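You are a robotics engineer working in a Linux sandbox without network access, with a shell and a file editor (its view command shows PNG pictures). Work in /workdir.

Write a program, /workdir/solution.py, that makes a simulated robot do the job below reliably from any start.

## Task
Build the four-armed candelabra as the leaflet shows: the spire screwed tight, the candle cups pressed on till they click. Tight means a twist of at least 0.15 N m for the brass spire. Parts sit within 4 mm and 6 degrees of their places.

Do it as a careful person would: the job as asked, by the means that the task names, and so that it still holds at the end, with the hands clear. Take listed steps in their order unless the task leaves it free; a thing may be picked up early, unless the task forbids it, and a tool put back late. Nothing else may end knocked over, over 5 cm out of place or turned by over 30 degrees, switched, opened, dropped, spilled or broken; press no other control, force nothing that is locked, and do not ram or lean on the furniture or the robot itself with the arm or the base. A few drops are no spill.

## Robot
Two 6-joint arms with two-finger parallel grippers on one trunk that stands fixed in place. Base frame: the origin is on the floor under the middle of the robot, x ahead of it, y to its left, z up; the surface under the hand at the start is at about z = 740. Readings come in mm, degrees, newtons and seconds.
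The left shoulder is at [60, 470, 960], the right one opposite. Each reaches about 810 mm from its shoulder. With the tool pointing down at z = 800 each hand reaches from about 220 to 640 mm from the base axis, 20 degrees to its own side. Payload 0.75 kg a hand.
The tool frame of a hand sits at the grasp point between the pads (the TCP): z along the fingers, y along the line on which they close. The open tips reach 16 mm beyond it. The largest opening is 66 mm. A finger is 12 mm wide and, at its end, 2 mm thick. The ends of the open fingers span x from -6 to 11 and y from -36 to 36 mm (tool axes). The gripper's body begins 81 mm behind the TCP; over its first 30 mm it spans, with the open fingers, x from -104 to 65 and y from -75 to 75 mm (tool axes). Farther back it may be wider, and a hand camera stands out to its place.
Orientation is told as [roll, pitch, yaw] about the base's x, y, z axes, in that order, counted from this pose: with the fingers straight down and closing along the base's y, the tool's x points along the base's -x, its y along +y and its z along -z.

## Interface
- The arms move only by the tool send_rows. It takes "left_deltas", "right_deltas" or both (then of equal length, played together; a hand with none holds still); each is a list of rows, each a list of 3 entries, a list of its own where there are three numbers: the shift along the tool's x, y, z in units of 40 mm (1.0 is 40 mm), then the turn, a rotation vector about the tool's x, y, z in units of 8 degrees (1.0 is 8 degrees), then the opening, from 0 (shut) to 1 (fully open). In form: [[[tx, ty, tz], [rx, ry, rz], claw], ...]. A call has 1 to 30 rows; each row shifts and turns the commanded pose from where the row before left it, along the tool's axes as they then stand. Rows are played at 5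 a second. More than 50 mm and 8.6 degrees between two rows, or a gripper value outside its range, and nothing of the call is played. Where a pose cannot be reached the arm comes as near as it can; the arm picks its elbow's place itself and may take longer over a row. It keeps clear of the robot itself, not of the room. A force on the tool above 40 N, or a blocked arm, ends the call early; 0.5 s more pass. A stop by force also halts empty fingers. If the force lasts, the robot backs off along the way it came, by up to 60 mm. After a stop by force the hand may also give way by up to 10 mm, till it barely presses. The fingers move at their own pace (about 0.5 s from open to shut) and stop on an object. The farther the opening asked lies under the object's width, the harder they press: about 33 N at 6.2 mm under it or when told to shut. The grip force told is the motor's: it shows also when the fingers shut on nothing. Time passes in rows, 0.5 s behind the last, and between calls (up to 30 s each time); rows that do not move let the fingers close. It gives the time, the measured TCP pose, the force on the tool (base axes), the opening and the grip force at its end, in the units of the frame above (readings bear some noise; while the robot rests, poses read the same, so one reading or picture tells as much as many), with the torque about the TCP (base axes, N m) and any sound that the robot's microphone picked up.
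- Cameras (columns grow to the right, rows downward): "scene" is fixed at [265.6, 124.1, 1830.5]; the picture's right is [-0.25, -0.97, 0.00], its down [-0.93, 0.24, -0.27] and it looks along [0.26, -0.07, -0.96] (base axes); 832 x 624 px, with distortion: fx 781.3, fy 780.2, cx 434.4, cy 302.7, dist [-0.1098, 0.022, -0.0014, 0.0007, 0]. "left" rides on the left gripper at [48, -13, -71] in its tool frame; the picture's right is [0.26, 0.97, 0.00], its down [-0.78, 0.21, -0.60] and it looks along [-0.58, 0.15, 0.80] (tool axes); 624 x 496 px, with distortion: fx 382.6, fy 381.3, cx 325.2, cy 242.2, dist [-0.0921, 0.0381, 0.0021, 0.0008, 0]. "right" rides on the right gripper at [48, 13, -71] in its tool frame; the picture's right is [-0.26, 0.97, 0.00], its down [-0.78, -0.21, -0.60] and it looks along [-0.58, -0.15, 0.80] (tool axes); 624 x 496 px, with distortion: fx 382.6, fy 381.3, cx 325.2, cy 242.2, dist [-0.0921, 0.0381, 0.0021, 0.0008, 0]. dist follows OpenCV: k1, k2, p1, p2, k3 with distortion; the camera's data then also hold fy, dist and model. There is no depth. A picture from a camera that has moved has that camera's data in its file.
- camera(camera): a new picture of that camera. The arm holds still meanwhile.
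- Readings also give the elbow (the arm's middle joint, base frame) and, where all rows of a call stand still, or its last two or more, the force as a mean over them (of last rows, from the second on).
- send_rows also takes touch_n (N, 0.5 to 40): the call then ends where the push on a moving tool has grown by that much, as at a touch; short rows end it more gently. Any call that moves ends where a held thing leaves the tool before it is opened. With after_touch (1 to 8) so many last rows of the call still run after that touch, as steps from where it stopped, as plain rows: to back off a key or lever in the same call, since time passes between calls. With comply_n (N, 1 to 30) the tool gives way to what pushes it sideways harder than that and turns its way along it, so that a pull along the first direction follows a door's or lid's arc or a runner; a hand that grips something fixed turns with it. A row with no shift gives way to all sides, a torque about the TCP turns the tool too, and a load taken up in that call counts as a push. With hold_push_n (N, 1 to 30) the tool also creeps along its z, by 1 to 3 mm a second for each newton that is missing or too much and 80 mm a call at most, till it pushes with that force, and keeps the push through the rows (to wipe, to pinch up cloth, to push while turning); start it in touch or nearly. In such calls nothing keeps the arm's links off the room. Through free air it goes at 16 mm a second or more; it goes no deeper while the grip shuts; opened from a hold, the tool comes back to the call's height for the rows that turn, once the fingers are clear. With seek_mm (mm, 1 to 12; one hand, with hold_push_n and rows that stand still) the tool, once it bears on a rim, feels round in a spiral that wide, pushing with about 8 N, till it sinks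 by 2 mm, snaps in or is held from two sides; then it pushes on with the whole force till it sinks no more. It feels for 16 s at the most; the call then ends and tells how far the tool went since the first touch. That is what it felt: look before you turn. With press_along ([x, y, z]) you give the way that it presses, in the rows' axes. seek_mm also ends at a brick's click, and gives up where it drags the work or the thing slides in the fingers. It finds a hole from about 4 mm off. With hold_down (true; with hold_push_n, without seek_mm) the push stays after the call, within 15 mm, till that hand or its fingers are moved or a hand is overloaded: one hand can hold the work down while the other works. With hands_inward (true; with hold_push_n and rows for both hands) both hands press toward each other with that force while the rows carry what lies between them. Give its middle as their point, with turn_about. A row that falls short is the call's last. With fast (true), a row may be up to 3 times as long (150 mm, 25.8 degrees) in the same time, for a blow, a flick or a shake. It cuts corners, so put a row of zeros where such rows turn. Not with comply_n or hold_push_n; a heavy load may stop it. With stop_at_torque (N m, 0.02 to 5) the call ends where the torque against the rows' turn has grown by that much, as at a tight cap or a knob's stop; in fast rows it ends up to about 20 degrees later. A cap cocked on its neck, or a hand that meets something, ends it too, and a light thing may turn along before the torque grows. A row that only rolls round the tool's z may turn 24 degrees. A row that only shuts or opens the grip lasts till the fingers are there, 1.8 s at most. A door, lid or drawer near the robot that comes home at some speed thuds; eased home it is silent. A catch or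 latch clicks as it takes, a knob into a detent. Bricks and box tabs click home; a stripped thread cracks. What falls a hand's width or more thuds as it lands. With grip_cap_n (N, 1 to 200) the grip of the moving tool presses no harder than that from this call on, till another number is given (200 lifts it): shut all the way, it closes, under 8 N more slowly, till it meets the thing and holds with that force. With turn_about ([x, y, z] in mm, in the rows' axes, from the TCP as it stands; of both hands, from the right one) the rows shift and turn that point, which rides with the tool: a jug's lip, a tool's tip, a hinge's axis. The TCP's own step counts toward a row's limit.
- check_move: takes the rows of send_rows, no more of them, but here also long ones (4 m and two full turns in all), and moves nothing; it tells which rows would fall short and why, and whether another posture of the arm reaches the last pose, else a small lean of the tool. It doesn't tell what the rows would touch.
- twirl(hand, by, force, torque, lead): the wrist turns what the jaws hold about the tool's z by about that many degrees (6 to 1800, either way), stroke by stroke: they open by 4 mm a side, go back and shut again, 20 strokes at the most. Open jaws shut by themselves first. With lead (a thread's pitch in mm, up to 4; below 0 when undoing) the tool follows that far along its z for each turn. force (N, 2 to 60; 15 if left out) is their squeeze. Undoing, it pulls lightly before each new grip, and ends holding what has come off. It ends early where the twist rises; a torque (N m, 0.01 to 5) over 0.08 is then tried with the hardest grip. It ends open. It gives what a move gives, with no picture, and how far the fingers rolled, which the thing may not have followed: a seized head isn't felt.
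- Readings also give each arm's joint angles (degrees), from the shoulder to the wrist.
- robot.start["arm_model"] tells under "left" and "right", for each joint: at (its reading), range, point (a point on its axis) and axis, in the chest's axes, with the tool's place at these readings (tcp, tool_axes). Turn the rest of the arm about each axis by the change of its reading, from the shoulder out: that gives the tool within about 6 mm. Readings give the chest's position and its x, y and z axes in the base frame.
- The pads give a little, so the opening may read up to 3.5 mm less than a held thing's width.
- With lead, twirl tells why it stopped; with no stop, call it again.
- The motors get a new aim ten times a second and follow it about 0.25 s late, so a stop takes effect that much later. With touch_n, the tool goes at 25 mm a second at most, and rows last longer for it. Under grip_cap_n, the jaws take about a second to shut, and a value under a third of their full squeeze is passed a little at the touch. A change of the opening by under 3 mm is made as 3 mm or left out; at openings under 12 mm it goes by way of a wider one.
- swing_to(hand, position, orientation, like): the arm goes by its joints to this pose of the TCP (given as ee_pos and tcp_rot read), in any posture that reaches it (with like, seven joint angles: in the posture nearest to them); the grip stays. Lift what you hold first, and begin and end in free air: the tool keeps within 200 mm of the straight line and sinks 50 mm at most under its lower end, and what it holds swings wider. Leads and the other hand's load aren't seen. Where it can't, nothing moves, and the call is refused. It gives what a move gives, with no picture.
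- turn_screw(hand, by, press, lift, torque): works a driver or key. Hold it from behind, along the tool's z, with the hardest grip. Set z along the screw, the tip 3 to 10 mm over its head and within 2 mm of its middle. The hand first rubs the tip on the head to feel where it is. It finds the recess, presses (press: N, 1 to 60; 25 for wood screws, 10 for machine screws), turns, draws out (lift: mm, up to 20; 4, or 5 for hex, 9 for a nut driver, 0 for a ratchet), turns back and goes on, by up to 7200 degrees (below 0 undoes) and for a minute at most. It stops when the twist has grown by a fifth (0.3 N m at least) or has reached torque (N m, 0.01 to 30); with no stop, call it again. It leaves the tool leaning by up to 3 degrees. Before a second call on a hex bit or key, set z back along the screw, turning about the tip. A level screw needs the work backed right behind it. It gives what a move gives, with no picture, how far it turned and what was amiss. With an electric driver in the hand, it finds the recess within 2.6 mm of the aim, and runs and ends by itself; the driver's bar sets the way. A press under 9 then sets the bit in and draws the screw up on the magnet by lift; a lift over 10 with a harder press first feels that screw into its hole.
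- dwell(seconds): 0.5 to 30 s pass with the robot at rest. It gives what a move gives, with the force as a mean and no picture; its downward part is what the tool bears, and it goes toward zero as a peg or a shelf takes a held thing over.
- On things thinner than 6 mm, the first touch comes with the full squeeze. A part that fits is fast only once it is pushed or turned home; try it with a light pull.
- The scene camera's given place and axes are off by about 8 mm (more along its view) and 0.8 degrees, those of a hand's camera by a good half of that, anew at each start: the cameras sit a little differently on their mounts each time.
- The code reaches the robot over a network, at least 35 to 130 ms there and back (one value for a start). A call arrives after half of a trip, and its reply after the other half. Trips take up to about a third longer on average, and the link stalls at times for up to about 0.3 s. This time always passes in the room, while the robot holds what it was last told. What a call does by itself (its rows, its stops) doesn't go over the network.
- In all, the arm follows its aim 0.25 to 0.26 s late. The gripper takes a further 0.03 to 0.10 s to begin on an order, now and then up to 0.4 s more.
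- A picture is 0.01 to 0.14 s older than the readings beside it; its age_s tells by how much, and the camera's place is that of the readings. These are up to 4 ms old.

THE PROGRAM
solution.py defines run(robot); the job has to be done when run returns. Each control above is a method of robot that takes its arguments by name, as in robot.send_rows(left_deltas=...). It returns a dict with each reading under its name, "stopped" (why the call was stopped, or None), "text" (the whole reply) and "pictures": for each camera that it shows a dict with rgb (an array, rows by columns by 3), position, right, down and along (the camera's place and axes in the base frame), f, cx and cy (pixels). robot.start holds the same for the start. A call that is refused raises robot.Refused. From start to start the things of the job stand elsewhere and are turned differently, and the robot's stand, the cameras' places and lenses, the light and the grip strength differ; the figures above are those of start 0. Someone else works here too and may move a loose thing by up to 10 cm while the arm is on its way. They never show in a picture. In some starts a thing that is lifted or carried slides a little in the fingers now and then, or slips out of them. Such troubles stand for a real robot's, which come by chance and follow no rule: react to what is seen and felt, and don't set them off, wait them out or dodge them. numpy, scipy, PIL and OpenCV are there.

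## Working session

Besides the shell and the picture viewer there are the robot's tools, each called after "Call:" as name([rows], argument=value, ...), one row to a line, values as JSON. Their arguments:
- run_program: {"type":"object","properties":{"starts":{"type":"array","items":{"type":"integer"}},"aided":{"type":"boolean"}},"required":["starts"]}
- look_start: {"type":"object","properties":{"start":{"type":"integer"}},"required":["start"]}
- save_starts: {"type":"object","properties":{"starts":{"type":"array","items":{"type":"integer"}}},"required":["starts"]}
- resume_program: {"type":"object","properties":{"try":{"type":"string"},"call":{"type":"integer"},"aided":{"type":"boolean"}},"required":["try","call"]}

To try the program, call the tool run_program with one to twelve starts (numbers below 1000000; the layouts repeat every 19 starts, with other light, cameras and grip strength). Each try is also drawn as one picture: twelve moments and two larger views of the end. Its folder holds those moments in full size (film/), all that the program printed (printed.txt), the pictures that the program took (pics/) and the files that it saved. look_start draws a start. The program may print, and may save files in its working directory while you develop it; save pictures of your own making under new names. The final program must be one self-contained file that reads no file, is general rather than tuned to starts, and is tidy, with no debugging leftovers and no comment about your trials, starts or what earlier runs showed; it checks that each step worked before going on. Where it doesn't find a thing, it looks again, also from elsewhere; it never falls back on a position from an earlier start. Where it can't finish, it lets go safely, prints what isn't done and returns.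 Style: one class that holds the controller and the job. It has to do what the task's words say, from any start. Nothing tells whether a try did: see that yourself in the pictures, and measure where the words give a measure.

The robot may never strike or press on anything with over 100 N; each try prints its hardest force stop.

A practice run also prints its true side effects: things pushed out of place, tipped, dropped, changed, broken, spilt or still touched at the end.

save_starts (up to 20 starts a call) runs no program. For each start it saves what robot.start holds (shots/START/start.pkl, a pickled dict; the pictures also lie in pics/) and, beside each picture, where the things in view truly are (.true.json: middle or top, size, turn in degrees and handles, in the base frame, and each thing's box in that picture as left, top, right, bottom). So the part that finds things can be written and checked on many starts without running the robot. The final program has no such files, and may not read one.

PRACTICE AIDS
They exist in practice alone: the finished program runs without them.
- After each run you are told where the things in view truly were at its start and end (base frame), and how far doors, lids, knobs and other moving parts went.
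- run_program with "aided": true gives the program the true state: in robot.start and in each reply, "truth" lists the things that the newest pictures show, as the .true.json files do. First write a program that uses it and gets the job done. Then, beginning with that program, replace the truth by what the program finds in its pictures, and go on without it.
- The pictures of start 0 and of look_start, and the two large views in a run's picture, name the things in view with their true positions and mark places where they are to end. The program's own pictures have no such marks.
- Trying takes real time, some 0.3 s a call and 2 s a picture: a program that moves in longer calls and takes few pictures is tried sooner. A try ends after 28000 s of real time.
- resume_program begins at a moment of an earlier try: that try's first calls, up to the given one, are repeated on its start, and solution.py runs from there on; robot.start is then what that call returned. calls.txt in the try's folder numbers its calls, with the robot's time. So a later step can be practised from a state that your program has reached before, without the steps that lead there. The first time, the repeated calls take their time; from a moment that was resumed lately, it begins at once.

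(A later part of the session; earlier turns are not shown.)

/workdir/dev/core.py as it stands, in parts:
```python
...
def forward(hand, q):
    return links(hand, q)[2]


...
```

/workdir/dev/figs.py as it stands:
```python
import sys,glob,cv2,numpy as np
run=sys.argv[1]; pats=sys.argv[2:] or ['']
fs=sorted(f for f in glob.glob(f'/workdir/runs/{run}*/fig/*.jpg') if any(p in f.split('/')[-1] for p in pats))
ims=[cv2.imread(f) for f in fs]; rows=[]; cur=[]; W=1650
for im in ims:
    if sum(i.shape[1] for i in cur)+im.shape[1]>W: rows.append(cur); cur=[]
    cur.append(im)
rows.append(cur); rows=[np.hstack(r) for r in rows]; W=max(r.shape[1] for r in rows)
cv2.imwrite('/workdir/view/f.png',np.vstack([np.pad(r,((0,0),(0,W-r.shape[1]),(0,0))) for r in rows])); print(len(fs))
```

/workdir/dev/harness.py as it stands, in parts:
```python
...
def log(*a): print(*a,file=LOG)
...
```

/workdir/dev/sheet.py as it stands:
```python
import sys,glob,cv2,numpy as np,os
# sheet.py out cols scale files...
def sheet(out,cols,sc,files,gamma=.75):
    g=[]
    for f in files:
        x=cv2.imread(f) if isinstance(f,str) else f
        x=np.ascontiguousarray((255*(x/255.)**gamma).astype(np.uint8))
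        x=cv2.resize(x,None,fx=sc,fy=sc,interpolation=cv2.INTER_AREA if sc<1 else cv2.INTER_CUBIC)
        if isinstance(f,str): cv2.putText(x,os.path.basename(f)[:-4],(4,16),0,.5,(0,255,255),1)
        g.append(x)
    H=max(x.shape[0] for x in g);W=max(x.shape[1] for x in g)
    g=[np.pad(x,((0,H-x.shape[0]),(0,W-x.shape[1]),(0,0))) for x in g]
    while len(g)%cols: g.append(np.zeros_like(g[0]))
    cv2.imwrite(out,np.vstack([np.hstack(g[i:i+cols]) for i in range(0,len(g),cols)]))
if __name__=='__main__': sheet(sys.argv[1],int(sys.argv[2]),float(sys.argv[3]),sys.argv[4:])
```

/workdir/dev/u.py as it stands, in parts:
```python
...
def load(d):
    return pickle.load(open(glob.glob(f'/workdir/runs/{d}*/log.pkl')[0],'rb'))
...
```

View /workdir/runs/040_start204/film.png

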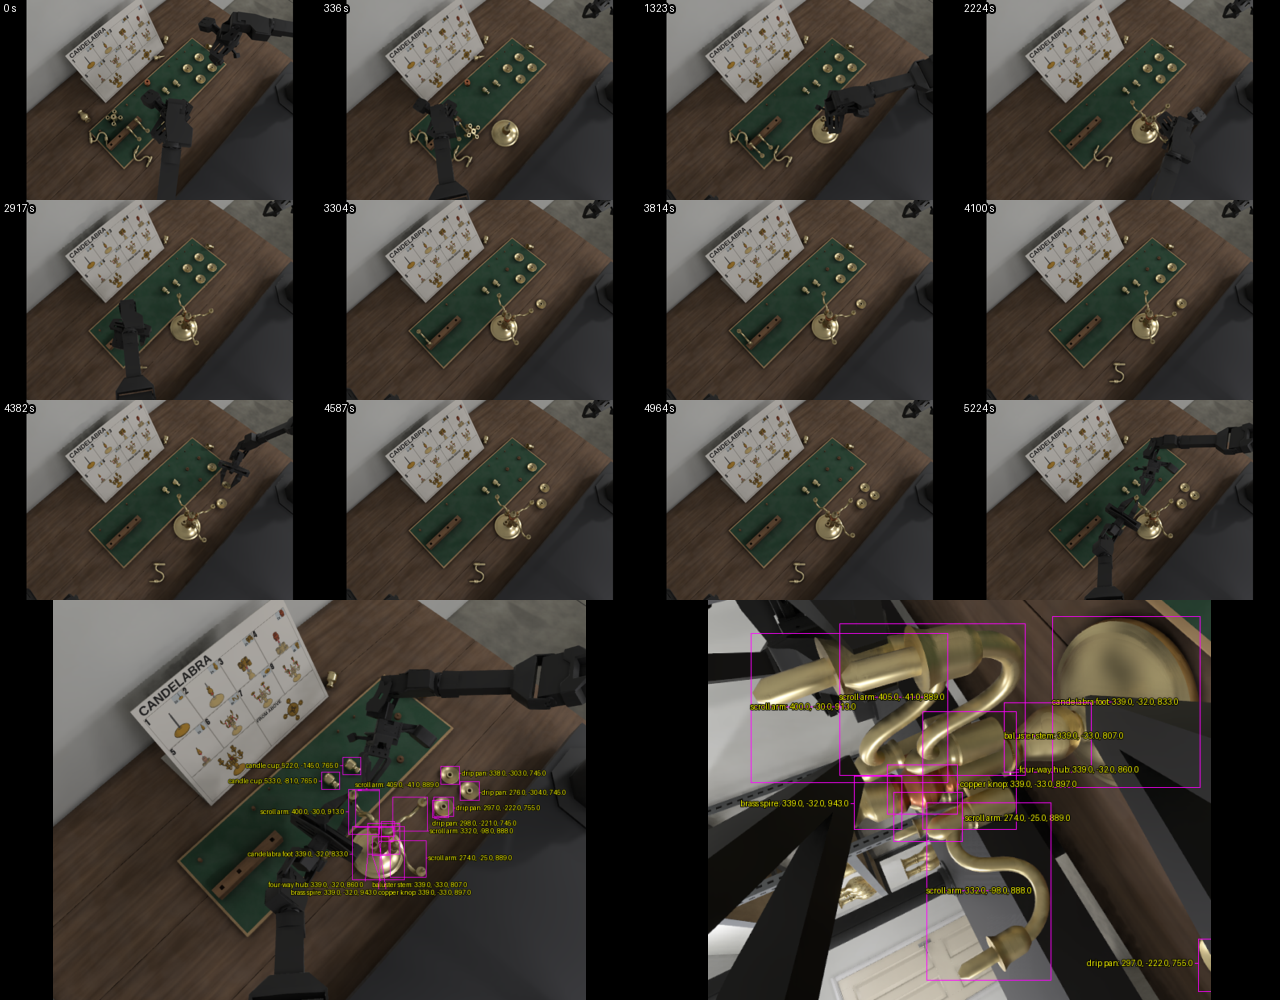

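```bash
cd /workdir; awk -F'[][]' '$2>=133 && $2<=152 || $2>=232 && $2<=292' runs/040_start204/log.txt | cut -c1-220; cat src/e_find.py; ls runs/040_start204/fig | awk '$1<"0300" && $1>"0130"' | tr '\n' ' '
```

```text
[133]    SOUND thud
[133] DROP hub travel [332.  13. 956.] gap 0.0 t=279
[133] TROUBLE the hub has slipped out | advance advance deliver install put_on travel during travel go moved
[133] STOCK 1
[151]   TRUTH hub [([439.0, 109.0, 776.0], -12.0, 146)]
[151] search 7 (0.75,) 4s hub[435 115 765] missing {}
[151] take arm [512. 175. 781.] left tilt 3 at [-3. -1. 27.] w 12.9 score -0.3 seat t=360
[232] take hub [435. 115. 765.] left tilt 17 at [-2. -2. 39.] w 24.2 score 0.8 seat t=519
[235]    anchor left [ 2.8 -1.7  7.6] [ 0.  -0.8 -0.1  0.1 -0.3  0.1]
[240]   refit hub [0.73, 0.73, 0.73, 0.58] [-1.  -2.5 -1. ][ 4.2 -0.8 -0.2] low 0.8
[242]   refit hub [0.64, 0.64, 0.68, 0.67] [  6.    4.9 -10.6][ 109.7 -142.1   -0.1] low 0.4
[242] TROUBLE the hub cannot be taken as it lies | advance advance fetch take take
[242] take hub [421. 104. 787.] left tilt 26 at [37.  5. 15.] w 18.3 score -0.8 seat t=535
[247]   refit hub [0.72, 0.74, 0.78, 0.78] [-5.9 -4.8 10.8][-158.6   37.8  -74.7] low 1.1
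[250]   refit hub [0.74, 0.73, 0.72, 0.7] [-0.1  0.1 -0.1][-0.1  0.1 -0.1] low 1.0
[253]   gripped 24.6
[255]   held hub gap 24.6 moved 2.3 sup 0.22/130 max 0.22  [-1.2 -0.2 -0. ][-0.  -1.3  0.5]
[259]   held hub gap 24.6 moved 0.5 sup 0.24/274 max 0.24  [ 0.1 -0.1 -0.1][ 0.1  0.6 -0. ]
[259]   work sup 0.28 0.30 n 134  [ 1.3 -2.   0. ][-0.  -0.2  0.1] slack [-1.5 -0.1 -1. ]
[259]   sight seat 0.17/210 [ 0.4  0.7 -0. ][ 0.  -0.1  0. ] held 0.24/382 [-0. -0.  0.][-0.   0.1  0.1] at [-2.3 -2.6  7. ]
[262]   held hub gap 24.6 moved 0.2 sup 0.22/292 max 0.22  [0.1 0.  0. ][ 0.2 -0.1 -0.1]
[262]   work sup 0.35 0.35 n 363  [-2.   1.8 -0.7][0.1 0.2 0.1] slack [-1.4  0.3 -0.3]
[262]   sight seat 0.17/84 [-0.1  0.2 -0. ][ 0.1 -0.   0. ] held 0.21/368 [-0.   0.1  0.1][ 0.1  0.2 -0.1] at [-0.4 -1.1  7.2]
[262]   CROSS [-0.6 -0.  -0.9] angle 36 dist [204.3 236.1]
[264]   held hub gap 24.6 moved 0.1 sup 0.21/293 max 0.22  [ 0.1 -0.   0.1][0.1 0.  0. ]
[264]   work sup 0.35 0.35 n 368  [-0.   0.1 -0.4][ 0.  -0.   0.1] slack [-1.5  0.2 -0.4]
[264]   sight seat 0.19/86 [-0.3  0.2  0. ][0. 0. 0.] held 0.22/363 [-0.  0.  0.][-0.1 -0.   0. ] at [ 0.5 -1.   8.1]
[268]   held hub gap 24.6 moved 0.2 sup 0.21/290 max 0.21  [ 0.  0. -0.][ 0.   0.2 -0. ]
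[268]   work sup 0.35 0.35 n 353  [ 0.1  0.1 -0.3][ 0.  -0.   0.1] slack [-1.6  0.3 -0.7]
[268]   sight seat 0.17/75 [-0.1  0.3 -0. ][0. 0. 0.] held 0.21/370 [-0.1 -0.   0. ][ 0.1 -0.   0. ] at [ 0.3 -0.   3.8]
[271]   held hub gap 24.6 moved 0.2 sup 0.22/291 max 0.22  [ 0.1 -0.   0.1][-0.1  0.   0.1]
[271]   work sup 0.36 0.34 n 344  [ 0.1  0.2 -0.1][-0.  -0.   0.1] slack [-1.4  0.4 -0.7]
[271]   sight seat 0.07/44 [-0.3  0.2 -0. ][0.1 0.  0. ] held 0.22/364 [0.  0.  0.1][ 0.2  0.1 -0.2] at [ 0.4 -0.  -8.1]
[271]   ENTERED
[283]   slide 86 [ 0.4 -0.  77.9] [ 0.2 -0.2 69.5] [ 0.5 -0.1 61.5] [ 1.2 -0.7 26.1] [ 2.6 -0.1 13.9] [ 1.7 -0.2 14.4] [ 1.5 -0.1 14.5] [ 1.4 -0.8 14.1] [ 1.1 -0.  14.4] [ 1.2 -1.3 14. ] [ 1.4 -0.5 14.6] [-0.4  1.  14. ]
[285]   held hub gap 24.3 moved 5.8 sup 0.24/286 max 0.24  [ 0.   0.2 -0.5][ 5.7 -0.1  6.7]
[285]   HOME [ 1.2  0.2 14.7]
[285]   let go gap 24.3
[290]   work sup 0.33 0.33 n 360  [ 0.3  0.8 -0.1][0.1 0.1 0. ] slack [-1.4  0.5 -0.6]
[290]   SEATED hub 13.8 sup 0.28/471 fill 0.96 [ 0.1 -0.5 13.8][-0.2  0.1  4.5]
[292]   work sup 0.31 0.31 n 550  [ 0.1 -0.4  0.7][-0.1  0.   0.1] slack [-1.3  0.3 -0.2] [-0.9  0.4 -0.8]
[292]   SEATED hub 13.2 sup 0.27/702 fill 0.96 [ 0.  -0.2 13.2][-0.   0.2  4.3]


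# ---------------------------------------------------------------- finding things

CELL = 2.0
TABLE_LOW, TABLE_HIGH = np.array([184.0, -680.0, 734.0]), np.array([824.0, 600.0, 846.0])


def read_map(view, image, points):
    pixels = np.clip(np.rint(project(view, points)[0]).astype(int), 0, np.array(image.shape[::-1]) - 1)
    return image[pixels[:, 1], pixels[:, 0]]


def find_tray(views):
    """The tray's pose, from its green felt and then from its edges."""
    xs, ys = np.arange(250, 800, 4.0), np.arange(-600, 600, 4.0)
    points, green = lattice(xs, ys, [TABLE + FELT]), 0
    for view in views:
        green = green + in_sight(view, points) * (read_map(view, colour_ratios(view.rgb)[1], points) - view.cast[0] < -0.25)
    patches, _ = ndimage.label(np.reshape(green > 1, (len(xs), len(ys))))
    felt = points[patches.ravel() == np.bincount(patches[patches > 0], minlength=2)[1:].argmax() + 1]
    centre, _, angle = cv2.minAreaRect(felt[:, :2].astype(np.float32))
    guess = shift(*centre, TABLE) @ turn(2, rad((angle + 45) % 90 - 45))
    return fit([belief(make_tray(), guess, (10.0, 0.01))], views, (10, 6, 3, 2), cover_of([]), budget=400).pose


def find_leaflet(marks):
    """The pose of the leaning leaflet's lower edge, from the marks on its print."""
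    marks = marks[(marks[:, 2] > 785) & (marks[:, 2] < 1020) & (np.abs(marks[:, 0] - 290 - 0.57 * marks[:, 2]) < 70)]
    terms, weight = np.c_[np.ones(len(marks)), marks[:, 1]], np.ones(len(marks))
    ahead = marks[:, 0] - 0.57 * (marks[:, 2] - TABLE)
    for _ in range(20):
        line = np.linalg.lstsq(terms * weight[:, None], ahead * weight, rcond=None)[0]
        weight = 1 / np.hypot(1, (terms @ line - ahead) / 2)
    middle = np.mean(np.percentile(marks[weight > 0.5, 1], [0.5, 99.5]))
    return shift(line[0] + line[1] * middle, middle, TABLE) @ turn(2, -np.arctan(line[1]))


def in_chunks(table, size):
    return np.array_split(table, len(table) // size + 1)


def metal_volume(views, low, high):
    """For each cell, how well the views agree that metal is there, from 0 to 50; copper counts below zero."""
    counts = np.ceil((high - low) / (4 * CELL)).astype(int)
    volume, metal = np.zeros(counts * 4, np.int8), [colour_maps(v)[..., 3] for v in views]
    grown = [cv2.dilate(np.abs(m).astype(np.uint8), np.ones((13, 13))) for m in metal]
    for blocks in in_chunks(lattice(*map(np.arange, counts)) * 4, 3000):
        centres = low + (blocks + 1.5) * CELL
        seen = np.array([in_sight(v, centres, margin=3.0) for v in views])
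        votes = sum(s * read_map(v, m, centres) / MAP_SCALE for v, m, s in zip(views, grown, seen))
        likely = (votes > 0.6 * seen.sum(0)) & (seen.sum(0) >= 2)
        cells = (blocks[likely, None] + lattice(*[np.arange(4)] * 3)).reshape(-1, 3)
        seen, share = np.repeat(seen[:, likely], 64, 1), np.zeros((2, len(cells)))
        for view, image, mine in zip(views, metal, seen):
            found = read_map(view, image, low + cells[mine] * CELL) / MAP_SCALE
            share[:, mine] += [np.abs(found), found]
        volume[tuple(cells.T)] = (share[0] / seen.sum(0)) ** 3 * np.where(share[1] < -0.2 * share[0], -50, 50)
    return volume


def spread_out(points, count):
    """So many of the points, each as far as can be from those before it."""
    chosen, distance = [], norm(points - points.mean(0)) + 1000
    for _ in range(count):
        chosen.append(points[distance.argmax()])
        distance = np.minimum(distance, norm(points - chosen[-1]))
    return np.array(chosen)


def orientations(folds, step, most_tilt):
    """Turns, about a step apart, that look different on a shape with so many folds (0: round)."""
    tilts = np.arange(0, most_tilt + 1e-6, step)
    ways = np.array([(t, a) for t in tilts for a in np.arange(0, 2 * np.pi - step / 2, step / max(np.sin(t), 1e-3))])
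    spins = turn(2, np.arange(0, 2 * np.pi / folds - 1e-6, step) if folds else [0.0])
    return ((turn(2, ways[:, 1]) @ turn(1, ways[:, 0]))[:, None] @ spins).reshape(-1, 4, 4)


@cache
def template(kind):
    """Probes inside and around a shape, in many orientations, and the weight of each."""
    shape, (anchor, most_tilt) = SHAPES[kind], SEARCH[kind]
    cloud, tree = shape.cloud[shape.cloud[:, 2] < (28 if kind == "foot" else 99)], cKDTree(shape.cloud[:, :3])
    exposed = np.all([tree.query(cloud[:, :3] + d * cloud[:, 3:])[0] > 0.85 * d for d in (4.5, 9)], 0)
    around = spread_out(cloud[exposed], 96)
    inside = spread_out(cloud, 48)
    probes = np.vstack([inside[:, :3] - 2.2 * inside[:, 3:], around[:, :3] + 4.5 * around[:, 3:]]) - anchor
    turns = orientations(0, rad(4), rad(most_tilt)) if kind == "foot" else orientations(shape.folds, rad(15), rad(most_tilt))
    sideways = np.clip(1.05 - 1.4 * np.abs(turns[:, 2, :3] @ around[:, 3:].T), 0.02, 1)
    weights = np.hstack([np.full((len(turns), 48), 1 / 48), -0.8 * sideways / sideways.sum(1, keepdims=True)])
    return turns @ shift(*-np.array(anchor)), np.rint(carry(turns, probes) / CELL).astype(np.int32), weights.T.astype(np.float32)


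def propose(kind, volume, low, count):
    """Distinct poses at which the shape fills the volume best and has free space around it."""
    shape, (turns, probes, weights) = SHAPES[kind], template(kind)
    border = np.abs(probes).max() + 1
    field = np.pad(np.maximum(volume, 0).astype(np.uint8), border)
    offsets = (probes @ field.strides).T.astype(np.int32)
    cells = 2 * np.argwhere(ndimage.uniform_filter(volume, 3)[::2, ::2, ::2] > 19)
    seeds, field = ((cells + border) @ field.strides).astype(np.int32), field.ravel()
    if not len(seeds):
        return []

    def first_look(some):
        return sum(field[some[:, None] + offsets[k]] for k in range(5))

    tally = 16 * np.cumsum(np.bincount(first_look(seeds[::16]).ravel(), minlength=256)[::-1])[::-1]
    least = max(50, np.argmax(tally < 500000) - 1)
    seed, way = sparse.vstack([sparse.coo_matrix(first_look(some) >= least) for some in in_chunks(seeds, 100)]).nonzero()
    score = sum(field[seeds[seed] + offset[way]] * weight[way] for offset, weight in zip(offsets, weights)) / 50
    order, poses = np.argsort(-score)[:40000], []
    found, score = shift(*(low + cells[seed[order]] * CELL).T) @ turns[way[order]], score[order]
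    marks = [[0, 0, -22], [0, 0, 28], [PIN, 0, 45]] if kind == "arm" else [[0, 0, 0], [0, 0, 40]]
    places, middles = carry(found, np.array(marks)), carry(found, shape.middle[None])[:, 0]
    while len(poses) < count and len(score) and score.max() > 0.08:
        best = score.argmax()
        poses.append(found[best])
        score[norm(places - places[best]).max(1) < 12] = 0
        score[norm(middles - middles[best]) < 20] *= 0.85
    return poses


def carve(volume, low, shape, pose, margin):
    """Empties the cells in and near a shape."""
    points, cells = carry(pose, shape.cloud[:, :3]), np.argwhere(volume)
    cells = cells[norm(low + cells * CELL - points.mean(0)) < 2 * shape.reach]
    distance, nearest = cKDTree(points).query(low + cells * CELL)
    inside = np.sum((low + cells * CELL - points[nearest]) * (shape.cloud[nearest, 3:] @ pose[:3, :3].T), 1) < 0
    volume[tuple(cells[(distance < margin) | (inside & (distance < 20))].T)] = 0


def overlap(a, b):
    """The share of the smaller part that runs through the other."""
    a, b = sorted((a, b), key=lambda part: len(SHAPES[part.kind].cloud))
    points, cloud = carry(invert(b.pose) @ a.pose, SHAPES[a.kind].inner), SHAPES[b.kind].cloud
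    distance, nearest = cKDTree(cloud[:, :3]).query(points)
    return np.mean((np.sum((points - cloud[nearest, :3]) * cloud[nearest, 3:], 1) < 0) & (distance < 15) | (distance < 2))


def cover_of(parts):
    return np.vstack([np.zeros((0, 3))] + [carry(p.pose, SHAPES[p.kind].screen) for p in parts]).astype(np.float32)


def joint_shape(parts):
    """Several parts as one shape, in the frame of the first."""
    return solid([moved(SHAPES[p.kind], invert(parts[0].pose) @ p.pose) for p in parts], rod=parts[0].kind == "foot")


def move_together(parts, pose):
    """Moves the first part to this pose and the others with it."""
    change = pose @ invert(parts[0].pose)
    for part in parts:
        part.pose = change @ part.pose


def over_floor(tray, points):
    """How high points lie over the table or the tray."""
    local = carry(invert(tray), points)
    return local[..., 2] - FELT * np.all(np.abs(local[..., :2]) < TRAY_HALF, -1)


def judge(kind, pose, views, cover, tray, spans=(3, 2), budget=110):
    """A part fitted from this guess, with a merit that tells how well it explains the pictures."""
    shape = SHAPES[kind]
    views = best_views(views, shape, pose, 6)
    cover = cover[norm(cover[:, :2] - pose[:2, 3]) < 200]
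    part = fit([belief(shape, pose, (6.0, 0.25))], views, spans, cover, budget=budget)
    lowest = np.percentile(over_floor(tray, carry(part.pose, shape.cloud[:, :3])), 0.5)
    resting = np.interp(lowest, [-9, -3, 10, 14], [0.5, 1, 1, 0.85]) * (1 + 0.03 * part.pose[2, 2])
    coloured = min(1, filled(shape, part.pose, views, cover, PAINT[kind]) / 0.75)
    merit = part.support / USUAL_SUPPORT[kind] * min(1, part.count / 150) * coloured * resting
    return SimpleNamespace(kind=kind, pose=part.pose, merit=merit)


def rested(kind, pose, tray):
    """The pose moved up or down onto the floor."""
    return shift(0, 0, -np.percentile(over_floor(tray, carry(pose, SHAPES[kind].cloud[:, :3])), 0.3)) @ pose


def look_alikes(part):
    """Poses at which a part looks much the same as at its own."""
    if part.kind == "foot":
        return part.pose @ turn(2, rad([0, 22.5, 45, 67.5]))
    waist = shift(0, 0, dict(hub=13.4, pan=9, knop=17, stem=30, cup=25).get(part.kind, 0))
    return [part.pose] + [part.pose @ waist @ turn(0, np.pi) @ invert(waist)] * bool(waist[2, 3])


def find_parts(views, wanted, volume, low, known, tray, least_merit):
    """Looks for so many parts of each kind in the volume, apart from the known ones."""
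    found = []
    for part in known:
        carve(volume, low, SHAPES[part.kind], part.pose, 9 if part.kind == "foot" else 4)
    for kinds, effort, least in [(("foot", "knop"), 5, 0.7), (wanted, 4, 0.75), (wanted, 16, 0.7), (wanted, 40, 0)]:
        missing = {kind: wanted.get(kind, 0) - sum(p.kind == kind for p in found) for kind in kinds}
        cover, pool = cover_of(known + found), []
        for kind in (kind for kind in kinds if missing[kind]):
            guesses = propose(kind, PAINT[kind] * volume, low, effort + 3 * missing[kind])
            spans = (12, 8, 5, 3) if kind == "foot" else (5, 3)
            rough = sorted((judge(kind, pose, views, cover, tray, spans, 70) for pose in guesses), key=lambda p: -p.merit)
            fine = [judge(kind, pose, views, cover, tray) for p in rough[:effort // 4 + 2 * missing[kind]] for pose in look_alikes(p)]
            fine = sorted(fine, key=lambda p: -p.merit)
            pool += fine + [judge(kind, rested(kind, p.pose, tray), views, cover, tray, (3, 3, 2)) for p in fine[:2 * missing[kind]]]
        for part in sorted(pool, key=lambda p: -p.merit):
            if missing[part.kind] and part.merit > max(least, least_merit) and all(overlap(part, p) < 0.12 for p in known + found):
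                found.append(part)
                missing[part.kind] -= 1
                carve(volume, low, SHAPES[part.kind], part.pose, 9 if part.kind == "foot" else 4)
    return found


def filled(shape, pose, views, cover, paint):
    """The share of the shape's visible picture that has its colour."""
    points, found = carry(pose, shape.inner), [np.zeros(1)]
    for view in views:
        around = project(view, points[in_sight(view, points, cover)])[0][:, None] + [[-1.5, 0], [1.5, 0], [0, 1.5], [0, -1.5]]
        found += [(paint * sample(view, around)[..., 3]).max(1)] if len(around) else []
    return np.mean(np.clip(np.concatenate(found), 0, 1))


def best_views(views, shape, pose, count):
    """The views that show most of the shape, and largest."""
    points = carry(pose, shape.inner)
    worth = np.array([in_sight(v, points).mean() ** 2 * v.lens[0, 0] / norm(v.pose[:3, 3] - points[0]) for v in views])
    return [views[i] for i in np.argsort(-worth)[:count] if worth[i] > 0.1]


SHAPES = make_shapes()
# For each kind: a point deep inside it, and the largest tilt at which it is looked for.
SEARCH = dict(foot=((0, 0, 16), 16), knop=((0, 0, 17), 180), hub=((0, 0, 25), 180), stem=((0, 0, 26), 180), pan=((0, 0, 5), 180),
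              cup=((0, 0, 22), 180), spire=((0, 0, 9), 180), arm=((0, 0, 12), 180))
PAINT = dict.fromkeys(SEARCH, 1) | {"knop": -1}
COUNT = dict(foot=1, stem=1, hub=1, knop=1, spire=1, arm=4, pan=4, cup=4)
USUAL_SUPPORT = dict(foot=0.35, stem=0.46, hub=0.42, knop=0.44, spire=0.5, arm=0.46, pan=0.55, cup=0.35)
LEAST_MERIT, SEAT_MERIT, LEAST_SUPPORT = 0.55, 0.36, 0.1
0132_013_held_hub.jpg 0151_014_found_hub.jpg 0156_015_refit_arm.jpg 0158_016_refit_arm.jpg 0163_017_held_arm.jpg 0167_018_sight_arm.jpg 0171_019_sight_arm.jpg 0173_020_sight_arm.jpg 0176_021_sight_arm.jpg 0181_022_sight_arm.jpg 0194_023_refit_arm.jpg 0199_024_held_arm.jpg 0203_025_sight_arm.jpg 0207_026_sight_arm.jpg 0209_027_sight_arm.jpg 0214_028_sight_arm.jpg 0218_029_sight_arm.jpg 0229_030_held_arm.jpg 0240_031_refit_hub.jpg 0242_032_refit_hub.jpg 0247_033_refit_hub.jpg 0250_034_refit_hub.jpg 0255_035_held_hub.jpg 0259_036_sight_hub.jpg 0262_037_sight_hub.jpg 0264_038_sight_hub.jpg 0268_039_sight_hub.jpg 0271_040_sight_hub.jpg 0285_041_held_hub.jpg 0290_042_seated_hub.jpg 0292_043_seated_hub.jpg 
```

```bash
cd /workdir; python dev/figs.py 040_start204 0151_014 0240_031 0247_033 0259_036 0290_042 0292_043; cat src/d_fit.py
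```

```text
6


# ---------------------------------------------------------------- the robot's own shape


def block(*slices):
    """A convex block through rectangles (z, x from, x to, y from, y to)."""
    corners = np.array([[x, y, s[0]] for s in slices for x in s[1:3] for y in s[3:5]], float)
    hull = ConvexHull(corners)
    return SimpleNamespace(planes=np.unique(hull.equations.round(6), axis=0).astype(np.float32), corners=corners,
                           faces=corners[hull.simplices])


def surface(shape):
    """Points all over a block."""
    a, b = (w.ravel() for w in np.meshgrid(*[np.linspace(0, 1, 120)] * 2))
    return np.vstack([shape.corners, *(np.c_[a, b, 1 - a - b][a + b <= 1] @ shape.faces)])


FINGER_SLICES = np.array([[15.5, -1.5, 8, 0, 2.2], [-35, -22, 22, 3.5, 25], [-52, -29, 30, 5, 28], [-75, -23, 23, 5, 31]])
FINGERS = block(*FINGER_SLICES), block(*FINGER_SLICES * [1, 1, 1, -1, -1])
GRIPPER = (block([-73, -30, 30, -78, 78], [-105, -30, 30, -78, 78]),
           block([-84, -40, 30, -30, 30], [-228, -32, 32, -32, 32]),
           block([-95, -122, -40, -30, 30], [-143, -122, -40, -30, 30]),
           block([-68, 42, 60, -24, 24], [-82, 28, 67, -26, 26], [-96, 28, 60, -24, 24]))
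FOREARM_BLOCK = block([-35, -FOREARM, 20, -36, 36], [45, -FOREARM, 20, -36, 36])
UPPER_BLOCK = block([-45, -UPPER_ARM, 35, -48, 48], [45, -UPPER_ARM, 35, -48, 48])


def hand_blocks(tool, gap):
    return [(f, tool @ shift(0, side * gap / 2, 0)) for f, side in zip(FINGERS, (1, -1))] + [(b, tool) for b in GRIPPER]


def arm_blocks(hand, q, gap):
    """The blocks of one arm, each with its pose."""
    elbow, wrist, tool = links(hand, q)
    upper = elbow @ turn(1, ELBOW_CRANK - np.asarray(q)[..., 2])
    return hand_blocks(tool, gap) + [(FOREARM_BLOCK, wrist), (UPPER_BLOCK, upper)]


def behind_blocks(eye, points, blocks, margin):
    """Which points these blocks hide from the eye."""
    hidden = np.zeros(len(points), bool)
    for shape, pose in blocks:
        normals = shape.planes[:, :3] @ pose[:3, :3].T
        height = normals @ (eye - pose[:3, 3]) + shape.planes[:, 3] - margin
        slope = (points - eye) @ normals.T + 1e-9
        enter = np.where(slope < 0, -height / slope, 0).max(1)
        hidden |= (enter < np.where(slope > 0, -height / slope, 1).min(1)) & (enter > 0) & (enter < 1)
    return hidden


def behind_points(eye, points, cover, cell):
    """Which points a cloud that is dense on cells of this size hides from the eye."""
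    way = points.mean(0) - eye
    frame = facing(way, np.array([0.31, 0.52, 0.79]), eye)[:3, :3].astype(np.float32)
    a, b = (points - eye) @ frame, (cover - eye.astype(np.float32)) @ frame
    cells_a, cells_b = (np.floor(p[:, :2] * (norm(way) / cell / np.maximum(p[:, 2:], 20))).astype(int) for p in (a, b))
    low, size = cells_a.min(0) - 1, np.ptp(cells_a, axis=0) + 3
    nearest = np.full(size[0] * size[1], np.inf, np.float32)
    np.minimum.at(nearest, np.clip(cells_b - low, 0, size - 1) @ [size[1], 1], b[:, 2])
    return nearest[(cells_a - low) @ [size[1], 1]] < a[:, 2] - 1.5 * cell


def in_sight(view, points, cover=None, margin=1.0):
    """Which points lie in the picture, hidden neither by the robot nor by the covering cloud."""
    pixels, depth = project(view, points)
    seen = (depth > 30) & np.all((pixels > 4) & (pixels < np.array(view.rgb.shape[1::-1]) - 5), 1)
    if seen.any():
        seen[seen] = ~behind_blocks(view.pose[:3, 3], points[seen], view.blocks, margin)
    if seen.any() and cover is not None and len(cover):
        seen[seen] = ~behind_points(view.pose[:3, 3], points[seen], cover, 3.0)
    return seen


# ---------------------------------------------------------------- fitting outlines


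def outline(shape, eye, budget):
    """Edge points seen from the eye (in the shape's frame), the way across each, and which bound the brass."""
    centre, axis, (radius, radial, axial) = shape.rings[:, :3], shape.rings[:, 3:6], shape.rings[:, 6:].T
    height = np.sum((eye - centre) * axis, 1)
    toward = eye - centre - height[:, None] * axis
    cosine = (radial * radius - axial * height) / (radial * norm(toward) + 1e-9)
    sine, valid = np.sqrt(1 - np.clip(cosine, -1, 1) ** 2), np.abs(cosine) < 1
    points, across = [], []
    for side in (1, -1):
        spoke = cosine[:, None] * unit(toward) + side * sine[:, None] * np.cross(axis, unit(toward))
        points.append((centre + radius[:, None] * spoke)[valid])
        across.append((radial[:, None] * spoke + axial[:, None] * axis)[valid])
    place, first, second = shape.creases[:, :3], shape.creases[:, 3:6], shape.creases[:, 6:]
    front_a, front_b = (np.einsum("ij,ij->i", eye - place, n) > 0 for n in (first, second))
    outer = front_a ^ front_b
    keep = outer | (front_a & (np.einsum("ij,ij->i", first, second) < 0.5))
    way = unit(np.cross(np.cross(first[keep], second[keep]), eye - place[keep]))
    across.append(way * np.sign(np.sum(way * (first + second)[keep], 1, keepdims=True)))
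    points, across = np.vstack(points + [place[keep]]), np.vstack(across)
    outer = np.r_[np.ones(2 * valid.sum(), bool), outer[keep]] & ~(shape.rod & (norm(points[:, :2]) < 5.2) & (points[:, 2] < 187))
    pick = np.flatnonzero(~behind_points(eye, points, shape.core, 1.1))
    pick = pick[::len(pick) // budget + 1]
    return points[pick], across[pick], outer[pick]


def sample(view, pixels):
    """The colour maps at these places between the pixels."""
    values = cv2.remap(colour_maps(view), pixels.astype(np.float32), None, cv2.INTER_LINEAR, borderMode=cv2.BORDER_REPLICATE)
    return values / np.float32(MAP_SCALE)


def find_edges(view, shape, pose, span, cover, budget):
    """Searches the picture across the shape's edges, up to span mm to each side."""
    eye = view.pose[:3, 3]
    points, across, outer = outline(shape, carry(invert(pose), eye[None])[0], budget)
    points, across = carry(pose, points), across @ pose[:3, :3].T
    seen = in_sight(view, points, cover)
    if seen.sum() < 6:
        return None
    points, across, outer = points[seen], across[seen], outer[seen]
    pixels = project(view, points)[0]
    step = project(view, points + 0.1 * across)[0] - pixels
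    pixel = 0.1 / norm(step)
    count = int(np.clip(span / pixel.mean(), 2, 30)) + 2
    offsets = np.arange(-count, count + 1.0)
    lines = sample(view, pixels[:, None] + offsets[:, None] * unit(step)[:, None])
    change = lines[:, 2:] - lines[:, :-2]
    strength = norm(change[..., :3])
    left, top, right = strength[:, :-2], strength[:, 1:-1], strength[:, 2:]
    place = offsets[2:-2] + np.clip(0.5 * (left - right) / (left + right - 2 * top - 1e-6), -0.5, 0.5)
    merit = (top >= left) * (top > right) * top**2 / (top**2 + (0.25 * lines[:, 2:-2, 0] + 2) ** 2)
    brass_inside = np.abs(lines[:, :-4, 3]) - np.abs(lines[:, 4:, 3])
    merit *= np.where(outer[:, None], np.clip(0.6 + brass_inside, 0.15, 1), 0.6)
    return SimpleNamespace(points=points, across=across, pixel=pixel, place=place * pixel[:, None], merit=merit)


def belief(shape, pose, spread, pivot=None):
    """A shape's likely pose, and how far it may be off (mm, radians) along and about the pivot's axes."""
    pivot = pose @ shift(*shape.middle) if pivot is None else pivot
    return SimpleNamespace(shape=shape, pose=pose, pivot=pivot, on_pivot=invert(pivot) @ pose, motion=np.eye(4),
                           spread=np.repeat(spread, 6 // len(spread)), support=0.0, count=0, views=[])


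def fit(beliefs, views, spans, cover, slacks=None, budget=220):
    """Refines the poses till the shapes' edges lie on the pictures' edges.

    Each camera may be out of place by its slack. Each belief gets its support, the share of its
    edge points that found an edge, and the views as their cameras were placed. Returns the first."""
    views, first_view = [copy(v) for v in views], 6 * len(beliefs)
    prior = 1 / np.concatenate([b.spread for b in beliefs] + [np.repeat(slacks or [0.2] * len(views), 3)]) ** 2
    offsets = np.zeros((len(views), 3))
    for span in spans:
        found = []
        for i, b in enumerate(beliefs):
            screen = np.vstack([cover] + [carry(o.pose, o.shape.screen) for o in beliefs if o is not b]).astype(np.float32)
            for j, view in enumerate(views):
                edges = find_edges(view, b.shape, b.pose, span, screen, budget)
                if edges:
                    across, arm = edges.across @ b.pivot[:3, :3], carry(invert(b.pivot), edges.points) - b.motion[:3, 3]
                    edges.lever, edges.owner = np.zeros((len(arm), len(prior))), np.full(len(arm), i)
                    edges.lever[:, 6 * i:6 * i + 6] = np.c_[across, np.cross(arm, across)]
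                    edges.lever[:, first_view + 3 * j:first_view + 3 * j + 3] = -edges.across
                    found.append(edges)
        if not found:
            break
        width = max(e.place.shape[1] for e in found)
        place, merit = (np.vstack([np.pad(getattr(e, key), ((0, 0), (0, width - e.place.shape[1]))) for e in found])
                        for key in ("place", "merit"))
        pixel, lever, owner = (np.concatenate([getattr(e, key) for e in found]) for key in ("pixel", "lever", "owner"))
        strayed = np.concatenate([step_between(np.eye(4), b.motion) for b in beliefs] + [offsets.ravel()])
        rows, step, noise = np.arange(len(pixel)), np.zeros(len(prior)), np.hypot(0.6 * pixel, 0.2)
        for leeway in span * np.array([0.6, 0.4, 0.3, 0.2, 0.12, 0.06, 0]):
            miss = place - (lever @ step)[:, None]
            chance = merit / (1 + (miss / np.hypot(noise, leeway)[:, None]) ** 2 / 2) ** 2
            best = chance.argmax(1)
            weight = chance[rows, best] / (8 * noise**2)
            stiffness = lever.T @ (lever * weight[:, None]) + np.diag(prior)
            step = np.linalg.solve(stiffness, lever.T @ (weight * place[rows, best]) - prior * strayed)
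        for i, b in enumerate(beliefs):
            b.motion, b.count = nudged(b.motion, step[6 * i:6 * i + 6]), np.sum(owner == i)
            b.pose, b.support = b.pivot @ b.motion @ b.on_pivot, chance[owner == i].max(1).sum() / max(b.count, 1)
        for view, offset, more in zip(views, offsets, step[first_view:].reshape(-1, 3)):
            offset += more
            view.pose = shift(*more) @ view.pose
    for b in beliefs:
        b.views = views
    return beliefs[0]


CONTRASTS, MAP_SCALE = np.array([[0.2, 0.2, 0.2], [0, 2, -2], [2, -2, 0]]), 60


def colour_ratios(rgb):
    """Logarithmic brightness, warmth (red over green) and yellowness (green over blue)."""
    red, green, blue = np.moveaxis(np.log(cv2.GaussianBlur(rgb.astype(np.float32), (0, 0), 0.7) + 6), 2, 0)
    return (red + green + blue) / 3, red - green, green - blue


def colour_cast(views):
    """A camera's cast, from how the wooden table looks to it."""
    _, warm, yellow = colour_ratios(np.vstack([v.rgb[::3, ::3] for v in views]))
    wood = (np.abs(warm - 0.22) < 0.1) & (np.abs(yellow - 0.2) < 0.1)
    return float(np.median(warm[wood])) - 0.21, float(np.median(yellow[wood])) - 0.2


def colour_maps(view):
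    """Per pixel, scaled: three colour measures for edges, and how much it looks like brass (1) or copper (-1)."""
    if not view.maps:
        bright, warm, yellow = colour_ratios(view.rgb)
        warm, yellow = warm - view.cast[0], yellow - view.cast[1]
        border = np.interp(warm, [-0.5, -0.25, -0.08, -0.02, 0.03, 0.12, 0.2, 0.3, 0.45],
                           [0.4, 0.35, 0.28, 0.12, 0.12, 0.28, 0.37, 0.44, 0.7])
        brass = np.clip(0.5 + (yellow - border) / 0.07, 0, 1) * np.clip((bright - 3.2) * 2, 0, 1)
        brass = np.maximum(brass, 0.5 * (view.rgb.min(2) > 235))
        copper = np.clip((warm - 0.2 - 0.35 * np.maximum(yellow, 0.2)) / 0.06, 0, 1) * np.clip((bright - 3.2) * 2, 0, 1)
        disc = cv2.getStructuringElement(cv2.MORPH_ELLIPSE, (11, 11))
        brass = np.where(bright > 4.9, cv2.morphologyEx(brass, cv2.MORPH_CLOSE, disc), brass)
        contrast = cv2.transform(cv2.GaussianBlur(view.rgb.astype(np.float32), (0, 0), 0.7), CONTRASTS)
        view.maps.append(np.rint(MAP_SCALE * np.dstack([contrast, brass - copper])).astype(np.int16))
    return view.maps[0]
```

View /workdir/view/f.png

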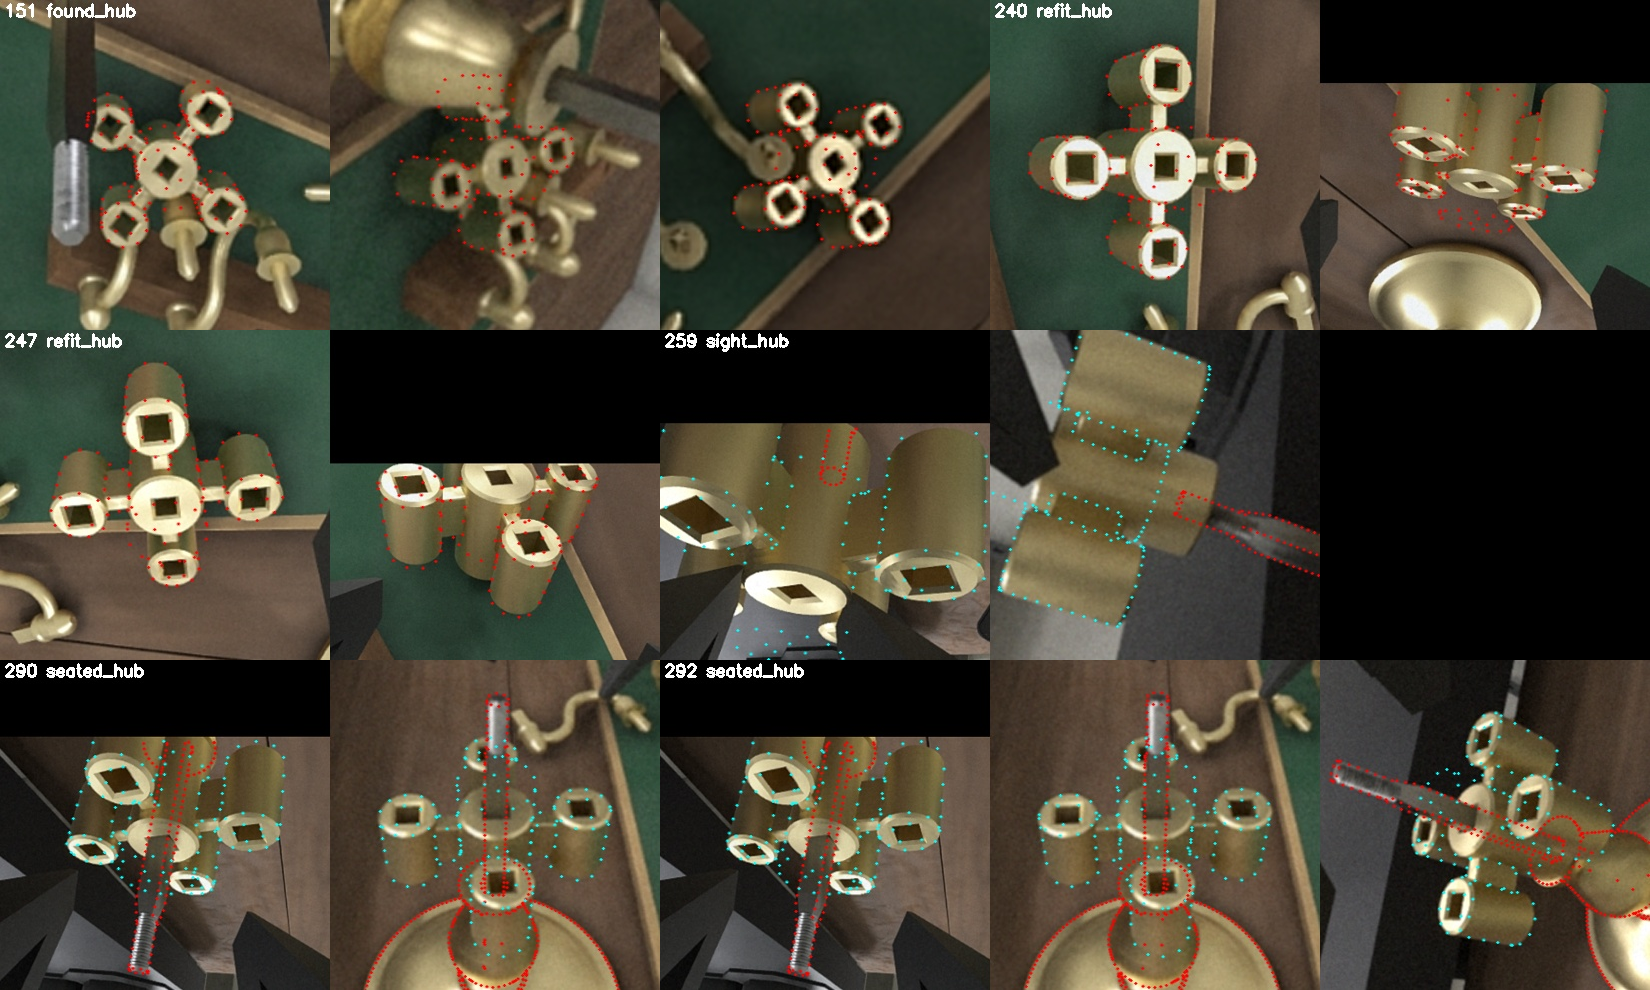

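```bash
cd /workdir; awk -F'[][]' '$2>=650 && $2<=800' runs/040_start200/log.txt | grep -v "held\|work sup\|sight seat" | cut -c1-330; ls runs/040_start200/fig | awk '$1<"0800" && $1>"0670"' | tr '\n' ' '; sed -n 750,765p runs/040_start200/calls.txt | cut -c1-200
```

```text
[657]   CROSS [ 0.5  0.1 -0.3] angle 70 dist [294.1 292.3]
[670]   WITHDRAW 27.0
[676]   ENTERED
[677] DROP arm slide [519. 222. 796.] gap 0.0 t=1242
[677]   slide 22.0 [ 0.1  0.1 18.6] [ 1.1  0.5 11.4]
[677] TROUBLE the arm has slipped out | advance advance deliver set_down set_down put_on drive_home slide_on during slide_on slide_on moved
[677] STOCK 1
[696]   TRUTH arm [([437.0, 300.0, 748.0], -106.0, 82), ([391.0, 1.0, 875.0], -3.0, 1), ([557.0, 216.0, 795.0], -8.0, 0), ([322.0, -62.0, 875.0], -93.0, 1)]
[696] search 7 (0.75,) 4s missing {'arm': np.int64(1)}
[731]   TRUTH arm [([437.0, 300.0, 748.0], -106.0, 82), ([391.0, 1.0, 875.0], -3.0, 1), ([557.0, 216.0, 795.0], -8.0, 0), ([322.0, -62.0, 875.0], -93.0, 1)]
[731] search 15 (0.7,) 12s missing {'arm': np.int64(1)}
[749]   TRUTH arm [([437.0, 300.0, 748.0], -106.0, 82), ([391.0, 1.0, 875.0], -3.0, 1), ([557.0, 216.0, 795.0], -8.0, 0), ([322.0, -62.0, 875.0], -93.0, 1)]
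[749] search 22 (0.62,) 9s arm[518 222 784] missing {}
[749] take arm [518. 222. 784.] left tilt 19 at [72. -0. 23.] w 16.5 score 0.1 seat t=1545
[753]   refit arm [0.68, 0.68, 0.69] [-0.2 -0.8 -1.1][0.1 0.2 0.3] low 11.0
[756]   gripped 14.5
[758] TROUBLE the left arm has no free way | advance advance deliver install put_on travel during travel
[759]    STOP send_rows stopped in row 8 (left hand): the force on the tool passed its limit at 40 N (the readings are from after the stop); the commanded pose is now the measured one
[759] TROUBLE the left arm was stopped: stopped in row 8 (left hand): the force on the tool passed its limit at 40 N (the readings are from after the stop); the commanded pose is now the measured one | advance advance deliver install put_on travel during travel go moved
[759]   set down [518. 222. 784.] tool 16 lean 0
[760]    STOP send_rows stopped in row 6 (left hand): the force on the tool passed its limit at 40 N (the readings are from after the stop); the commanded pose is now the measured one
[760] TROUBLE the arm has slipped out | advance advance put_aside set_down set_down put_on travel during travel go moved
[760] STOCK 2
[796]   TRUTH arm [([437.0, 300.0, 748.0], -106.0, 82), ([389.0, 1.0, 875.0], -3.0, 1), ([476.0, 180.0, 804.0], 7.0, 9), ([320.0, -62.0, 875.0], -93.0, 1)]
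[796] search 15 (0.7,) 15s arm[435 176 799] pan[ 512 -333  771] pan[ 468 -421  770] pan[ 522 -422  772] cup[ 578 -141  763] cup[533 -25 766] pan[ 430 -344  799] missing {'cup': np.int64(2)}
0670_083_sight_arm.jpg 0673_084_sight_arm.jpg 0676_085_sight_arm.jpg 0749_086_found_arm.jpg 0753_087_refit_arm.jpg 0758_088_held_arm.jpg 750 1418.3 s send_rows
751 1418.3 s camera
752 1422.5 s send_rows
753 1422.6 s camera
754 1424.1 s send_rows
755 1426.0 s send_rows
756 1428.0 s send_rows
757 1430.1 s send_rows
758 1430.2 s camera
759 1433.1 s send_rows
760 1434.9 s send_rows
761 1435.7 s swing_to
762 1438.9 s send_rows
763 1438.9 s camera
764 1443.7 s send_rows
765 1443.7 s camera
```

View /workdir/runs/040_start200/film.png

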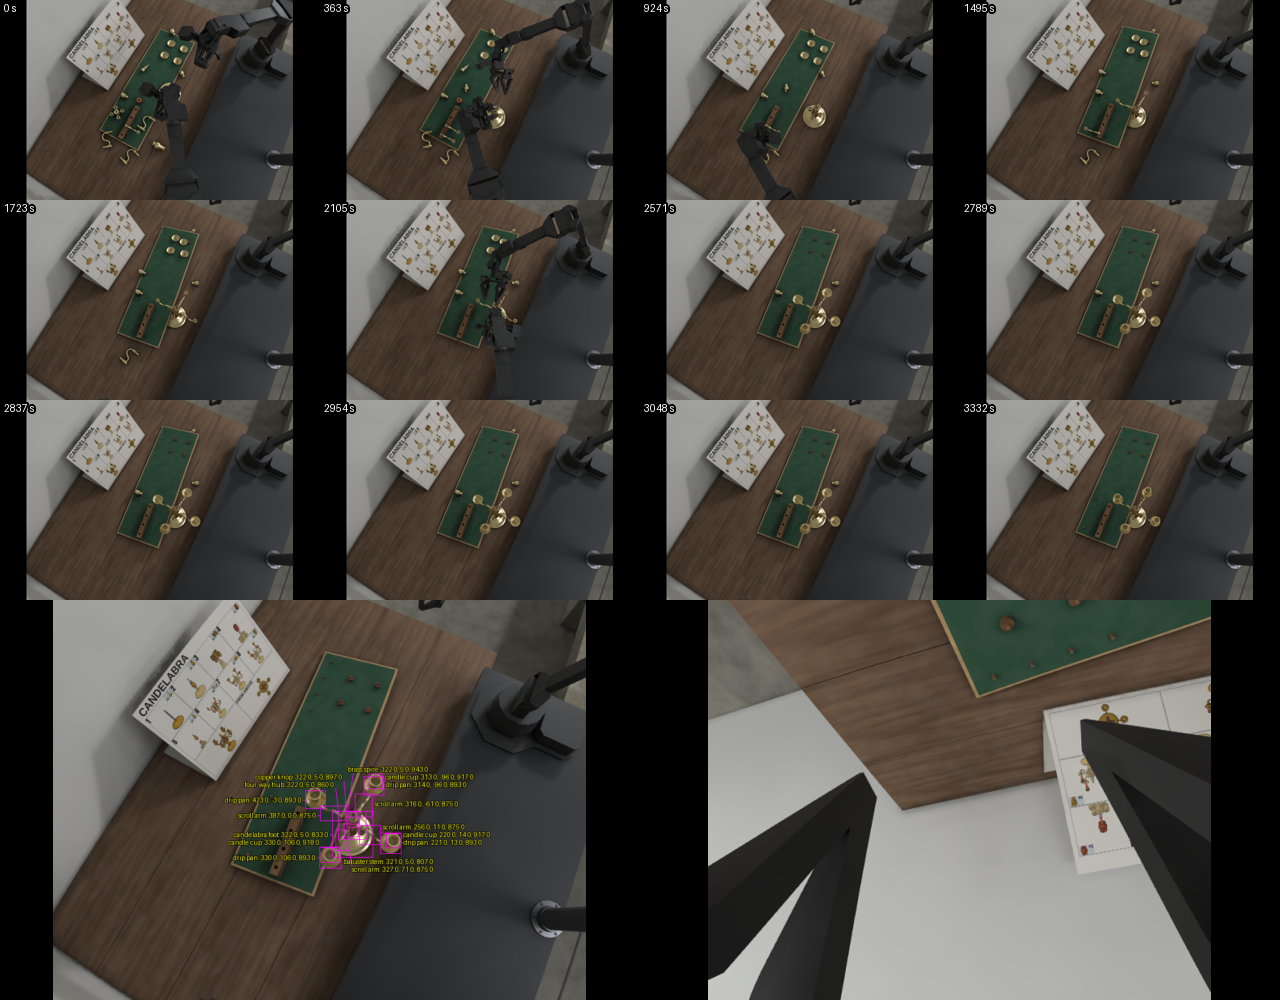

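```bash
cd /workdir; awk -F'[][]' '$2>=749 && $2<=760' runs/040_start200/log.txt | cut -c1-200; python dev/figs.py 040_start200 0749_086 0753_087 0758_088; cd dev; python - <<'EOF'
from u import *
L=pickle.load(open('/workdir/runs/040_start200/log.pkl','rb'))
for c in L['calls']:
    if 752<=c[0]<=760: r=c[3]; print(c[0],c[1],r['left_ee_pos'],r['left_wrist_force'],r['left_finger_gap'],forward('left',c[4]['left'][1])[:3,3].round())
EOF
```

```text
[749]   TRUTH arm [([437.0, 300.0, 748.0], -106.0, 82), ([391.0, 1.0, 875.0], -3.0, 1), ([557.0, 216.0, 795.0], -8.0, 0), ([322.0, -62.0, 875.0], -93.0, 1)]
[749] search 22 (0.62,) 9s arm[518 222 784] missing {}
[749] take arm [518. 222. 784.] left tilt 19 at [72. -0. 23.] w 16.5 score 0.1 seat t=1545
[753]   refit arm [0.68, 0.68, 0.69] [-0.2 -0.8 -1.1][0.1 0.2 0.3] low 11.0
[756]   gripped 14.5
[758]   held arm gap 14.5 moved 5.8 sup 0.31/103 max 0.34  [ 1.7  0.  -1.2][ 0.8 -3.6 -1.8]
[758] TROUBLE the left arm has no free way | advance advance deliver install put_on travel during travel
[759]    STOP send_rows stopped in row 8 (left hand): the force on the tool passed its limit at 40 N (the readings are from after the stop); the commanded pose is now the measured one
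[759] TROUBLE the left arm was stopped: stopped in row 8 (left hand): the force on the tool passed its limit at 40 N (the readings are from after the stop); the commanded pose is now the measured one 
[759]   set down [518. 222. 784.] tool 16 lean 0
[760]    STOP send_rows stopped in row 6 (left hand): the force on the tool passed its limit at 40 N (the readings are from after the stop); the commanded pose is now the measured one
[760] TROUBLE the arm has slipped out | advance advance put_aside set_down set_down put_on travel during travel go moved
[760] STOCK 2
3
752 send_rows [574.2, 208.6, 848.7] [-8.8, 5.4, 0.5] 66.0 [580. 208. 859.]
754 send_rows [583.2, 210.1, 828.0] [-10.4, 5.2, 1.9] 33.0 [590. 209. 839.]
755 send_rows [590.6, 212.2, 806.0] [-5.8, 2.8, 2.7] 33.0 [598. 212. 817.]
756 send_rows [591.9, 212.1, 805.5] [-0.1, -0.7, 3.2] 14.5 [598. 212. 817.]
757 send_rows [583.5, 216.9, 811.0] [16.6, -9.8, -21.8] 14.5 [600. 209. 878.]
759 send_rows [495.0, 172.2, 854.9] [0.7, 1.7, -5.5] 15.5 [218.   0. 931.]
760 send_rows [487.2, 183.3, 859.1] [-10.5, 7.4, -0.2] 0.0 [452. 217. 862.]
```

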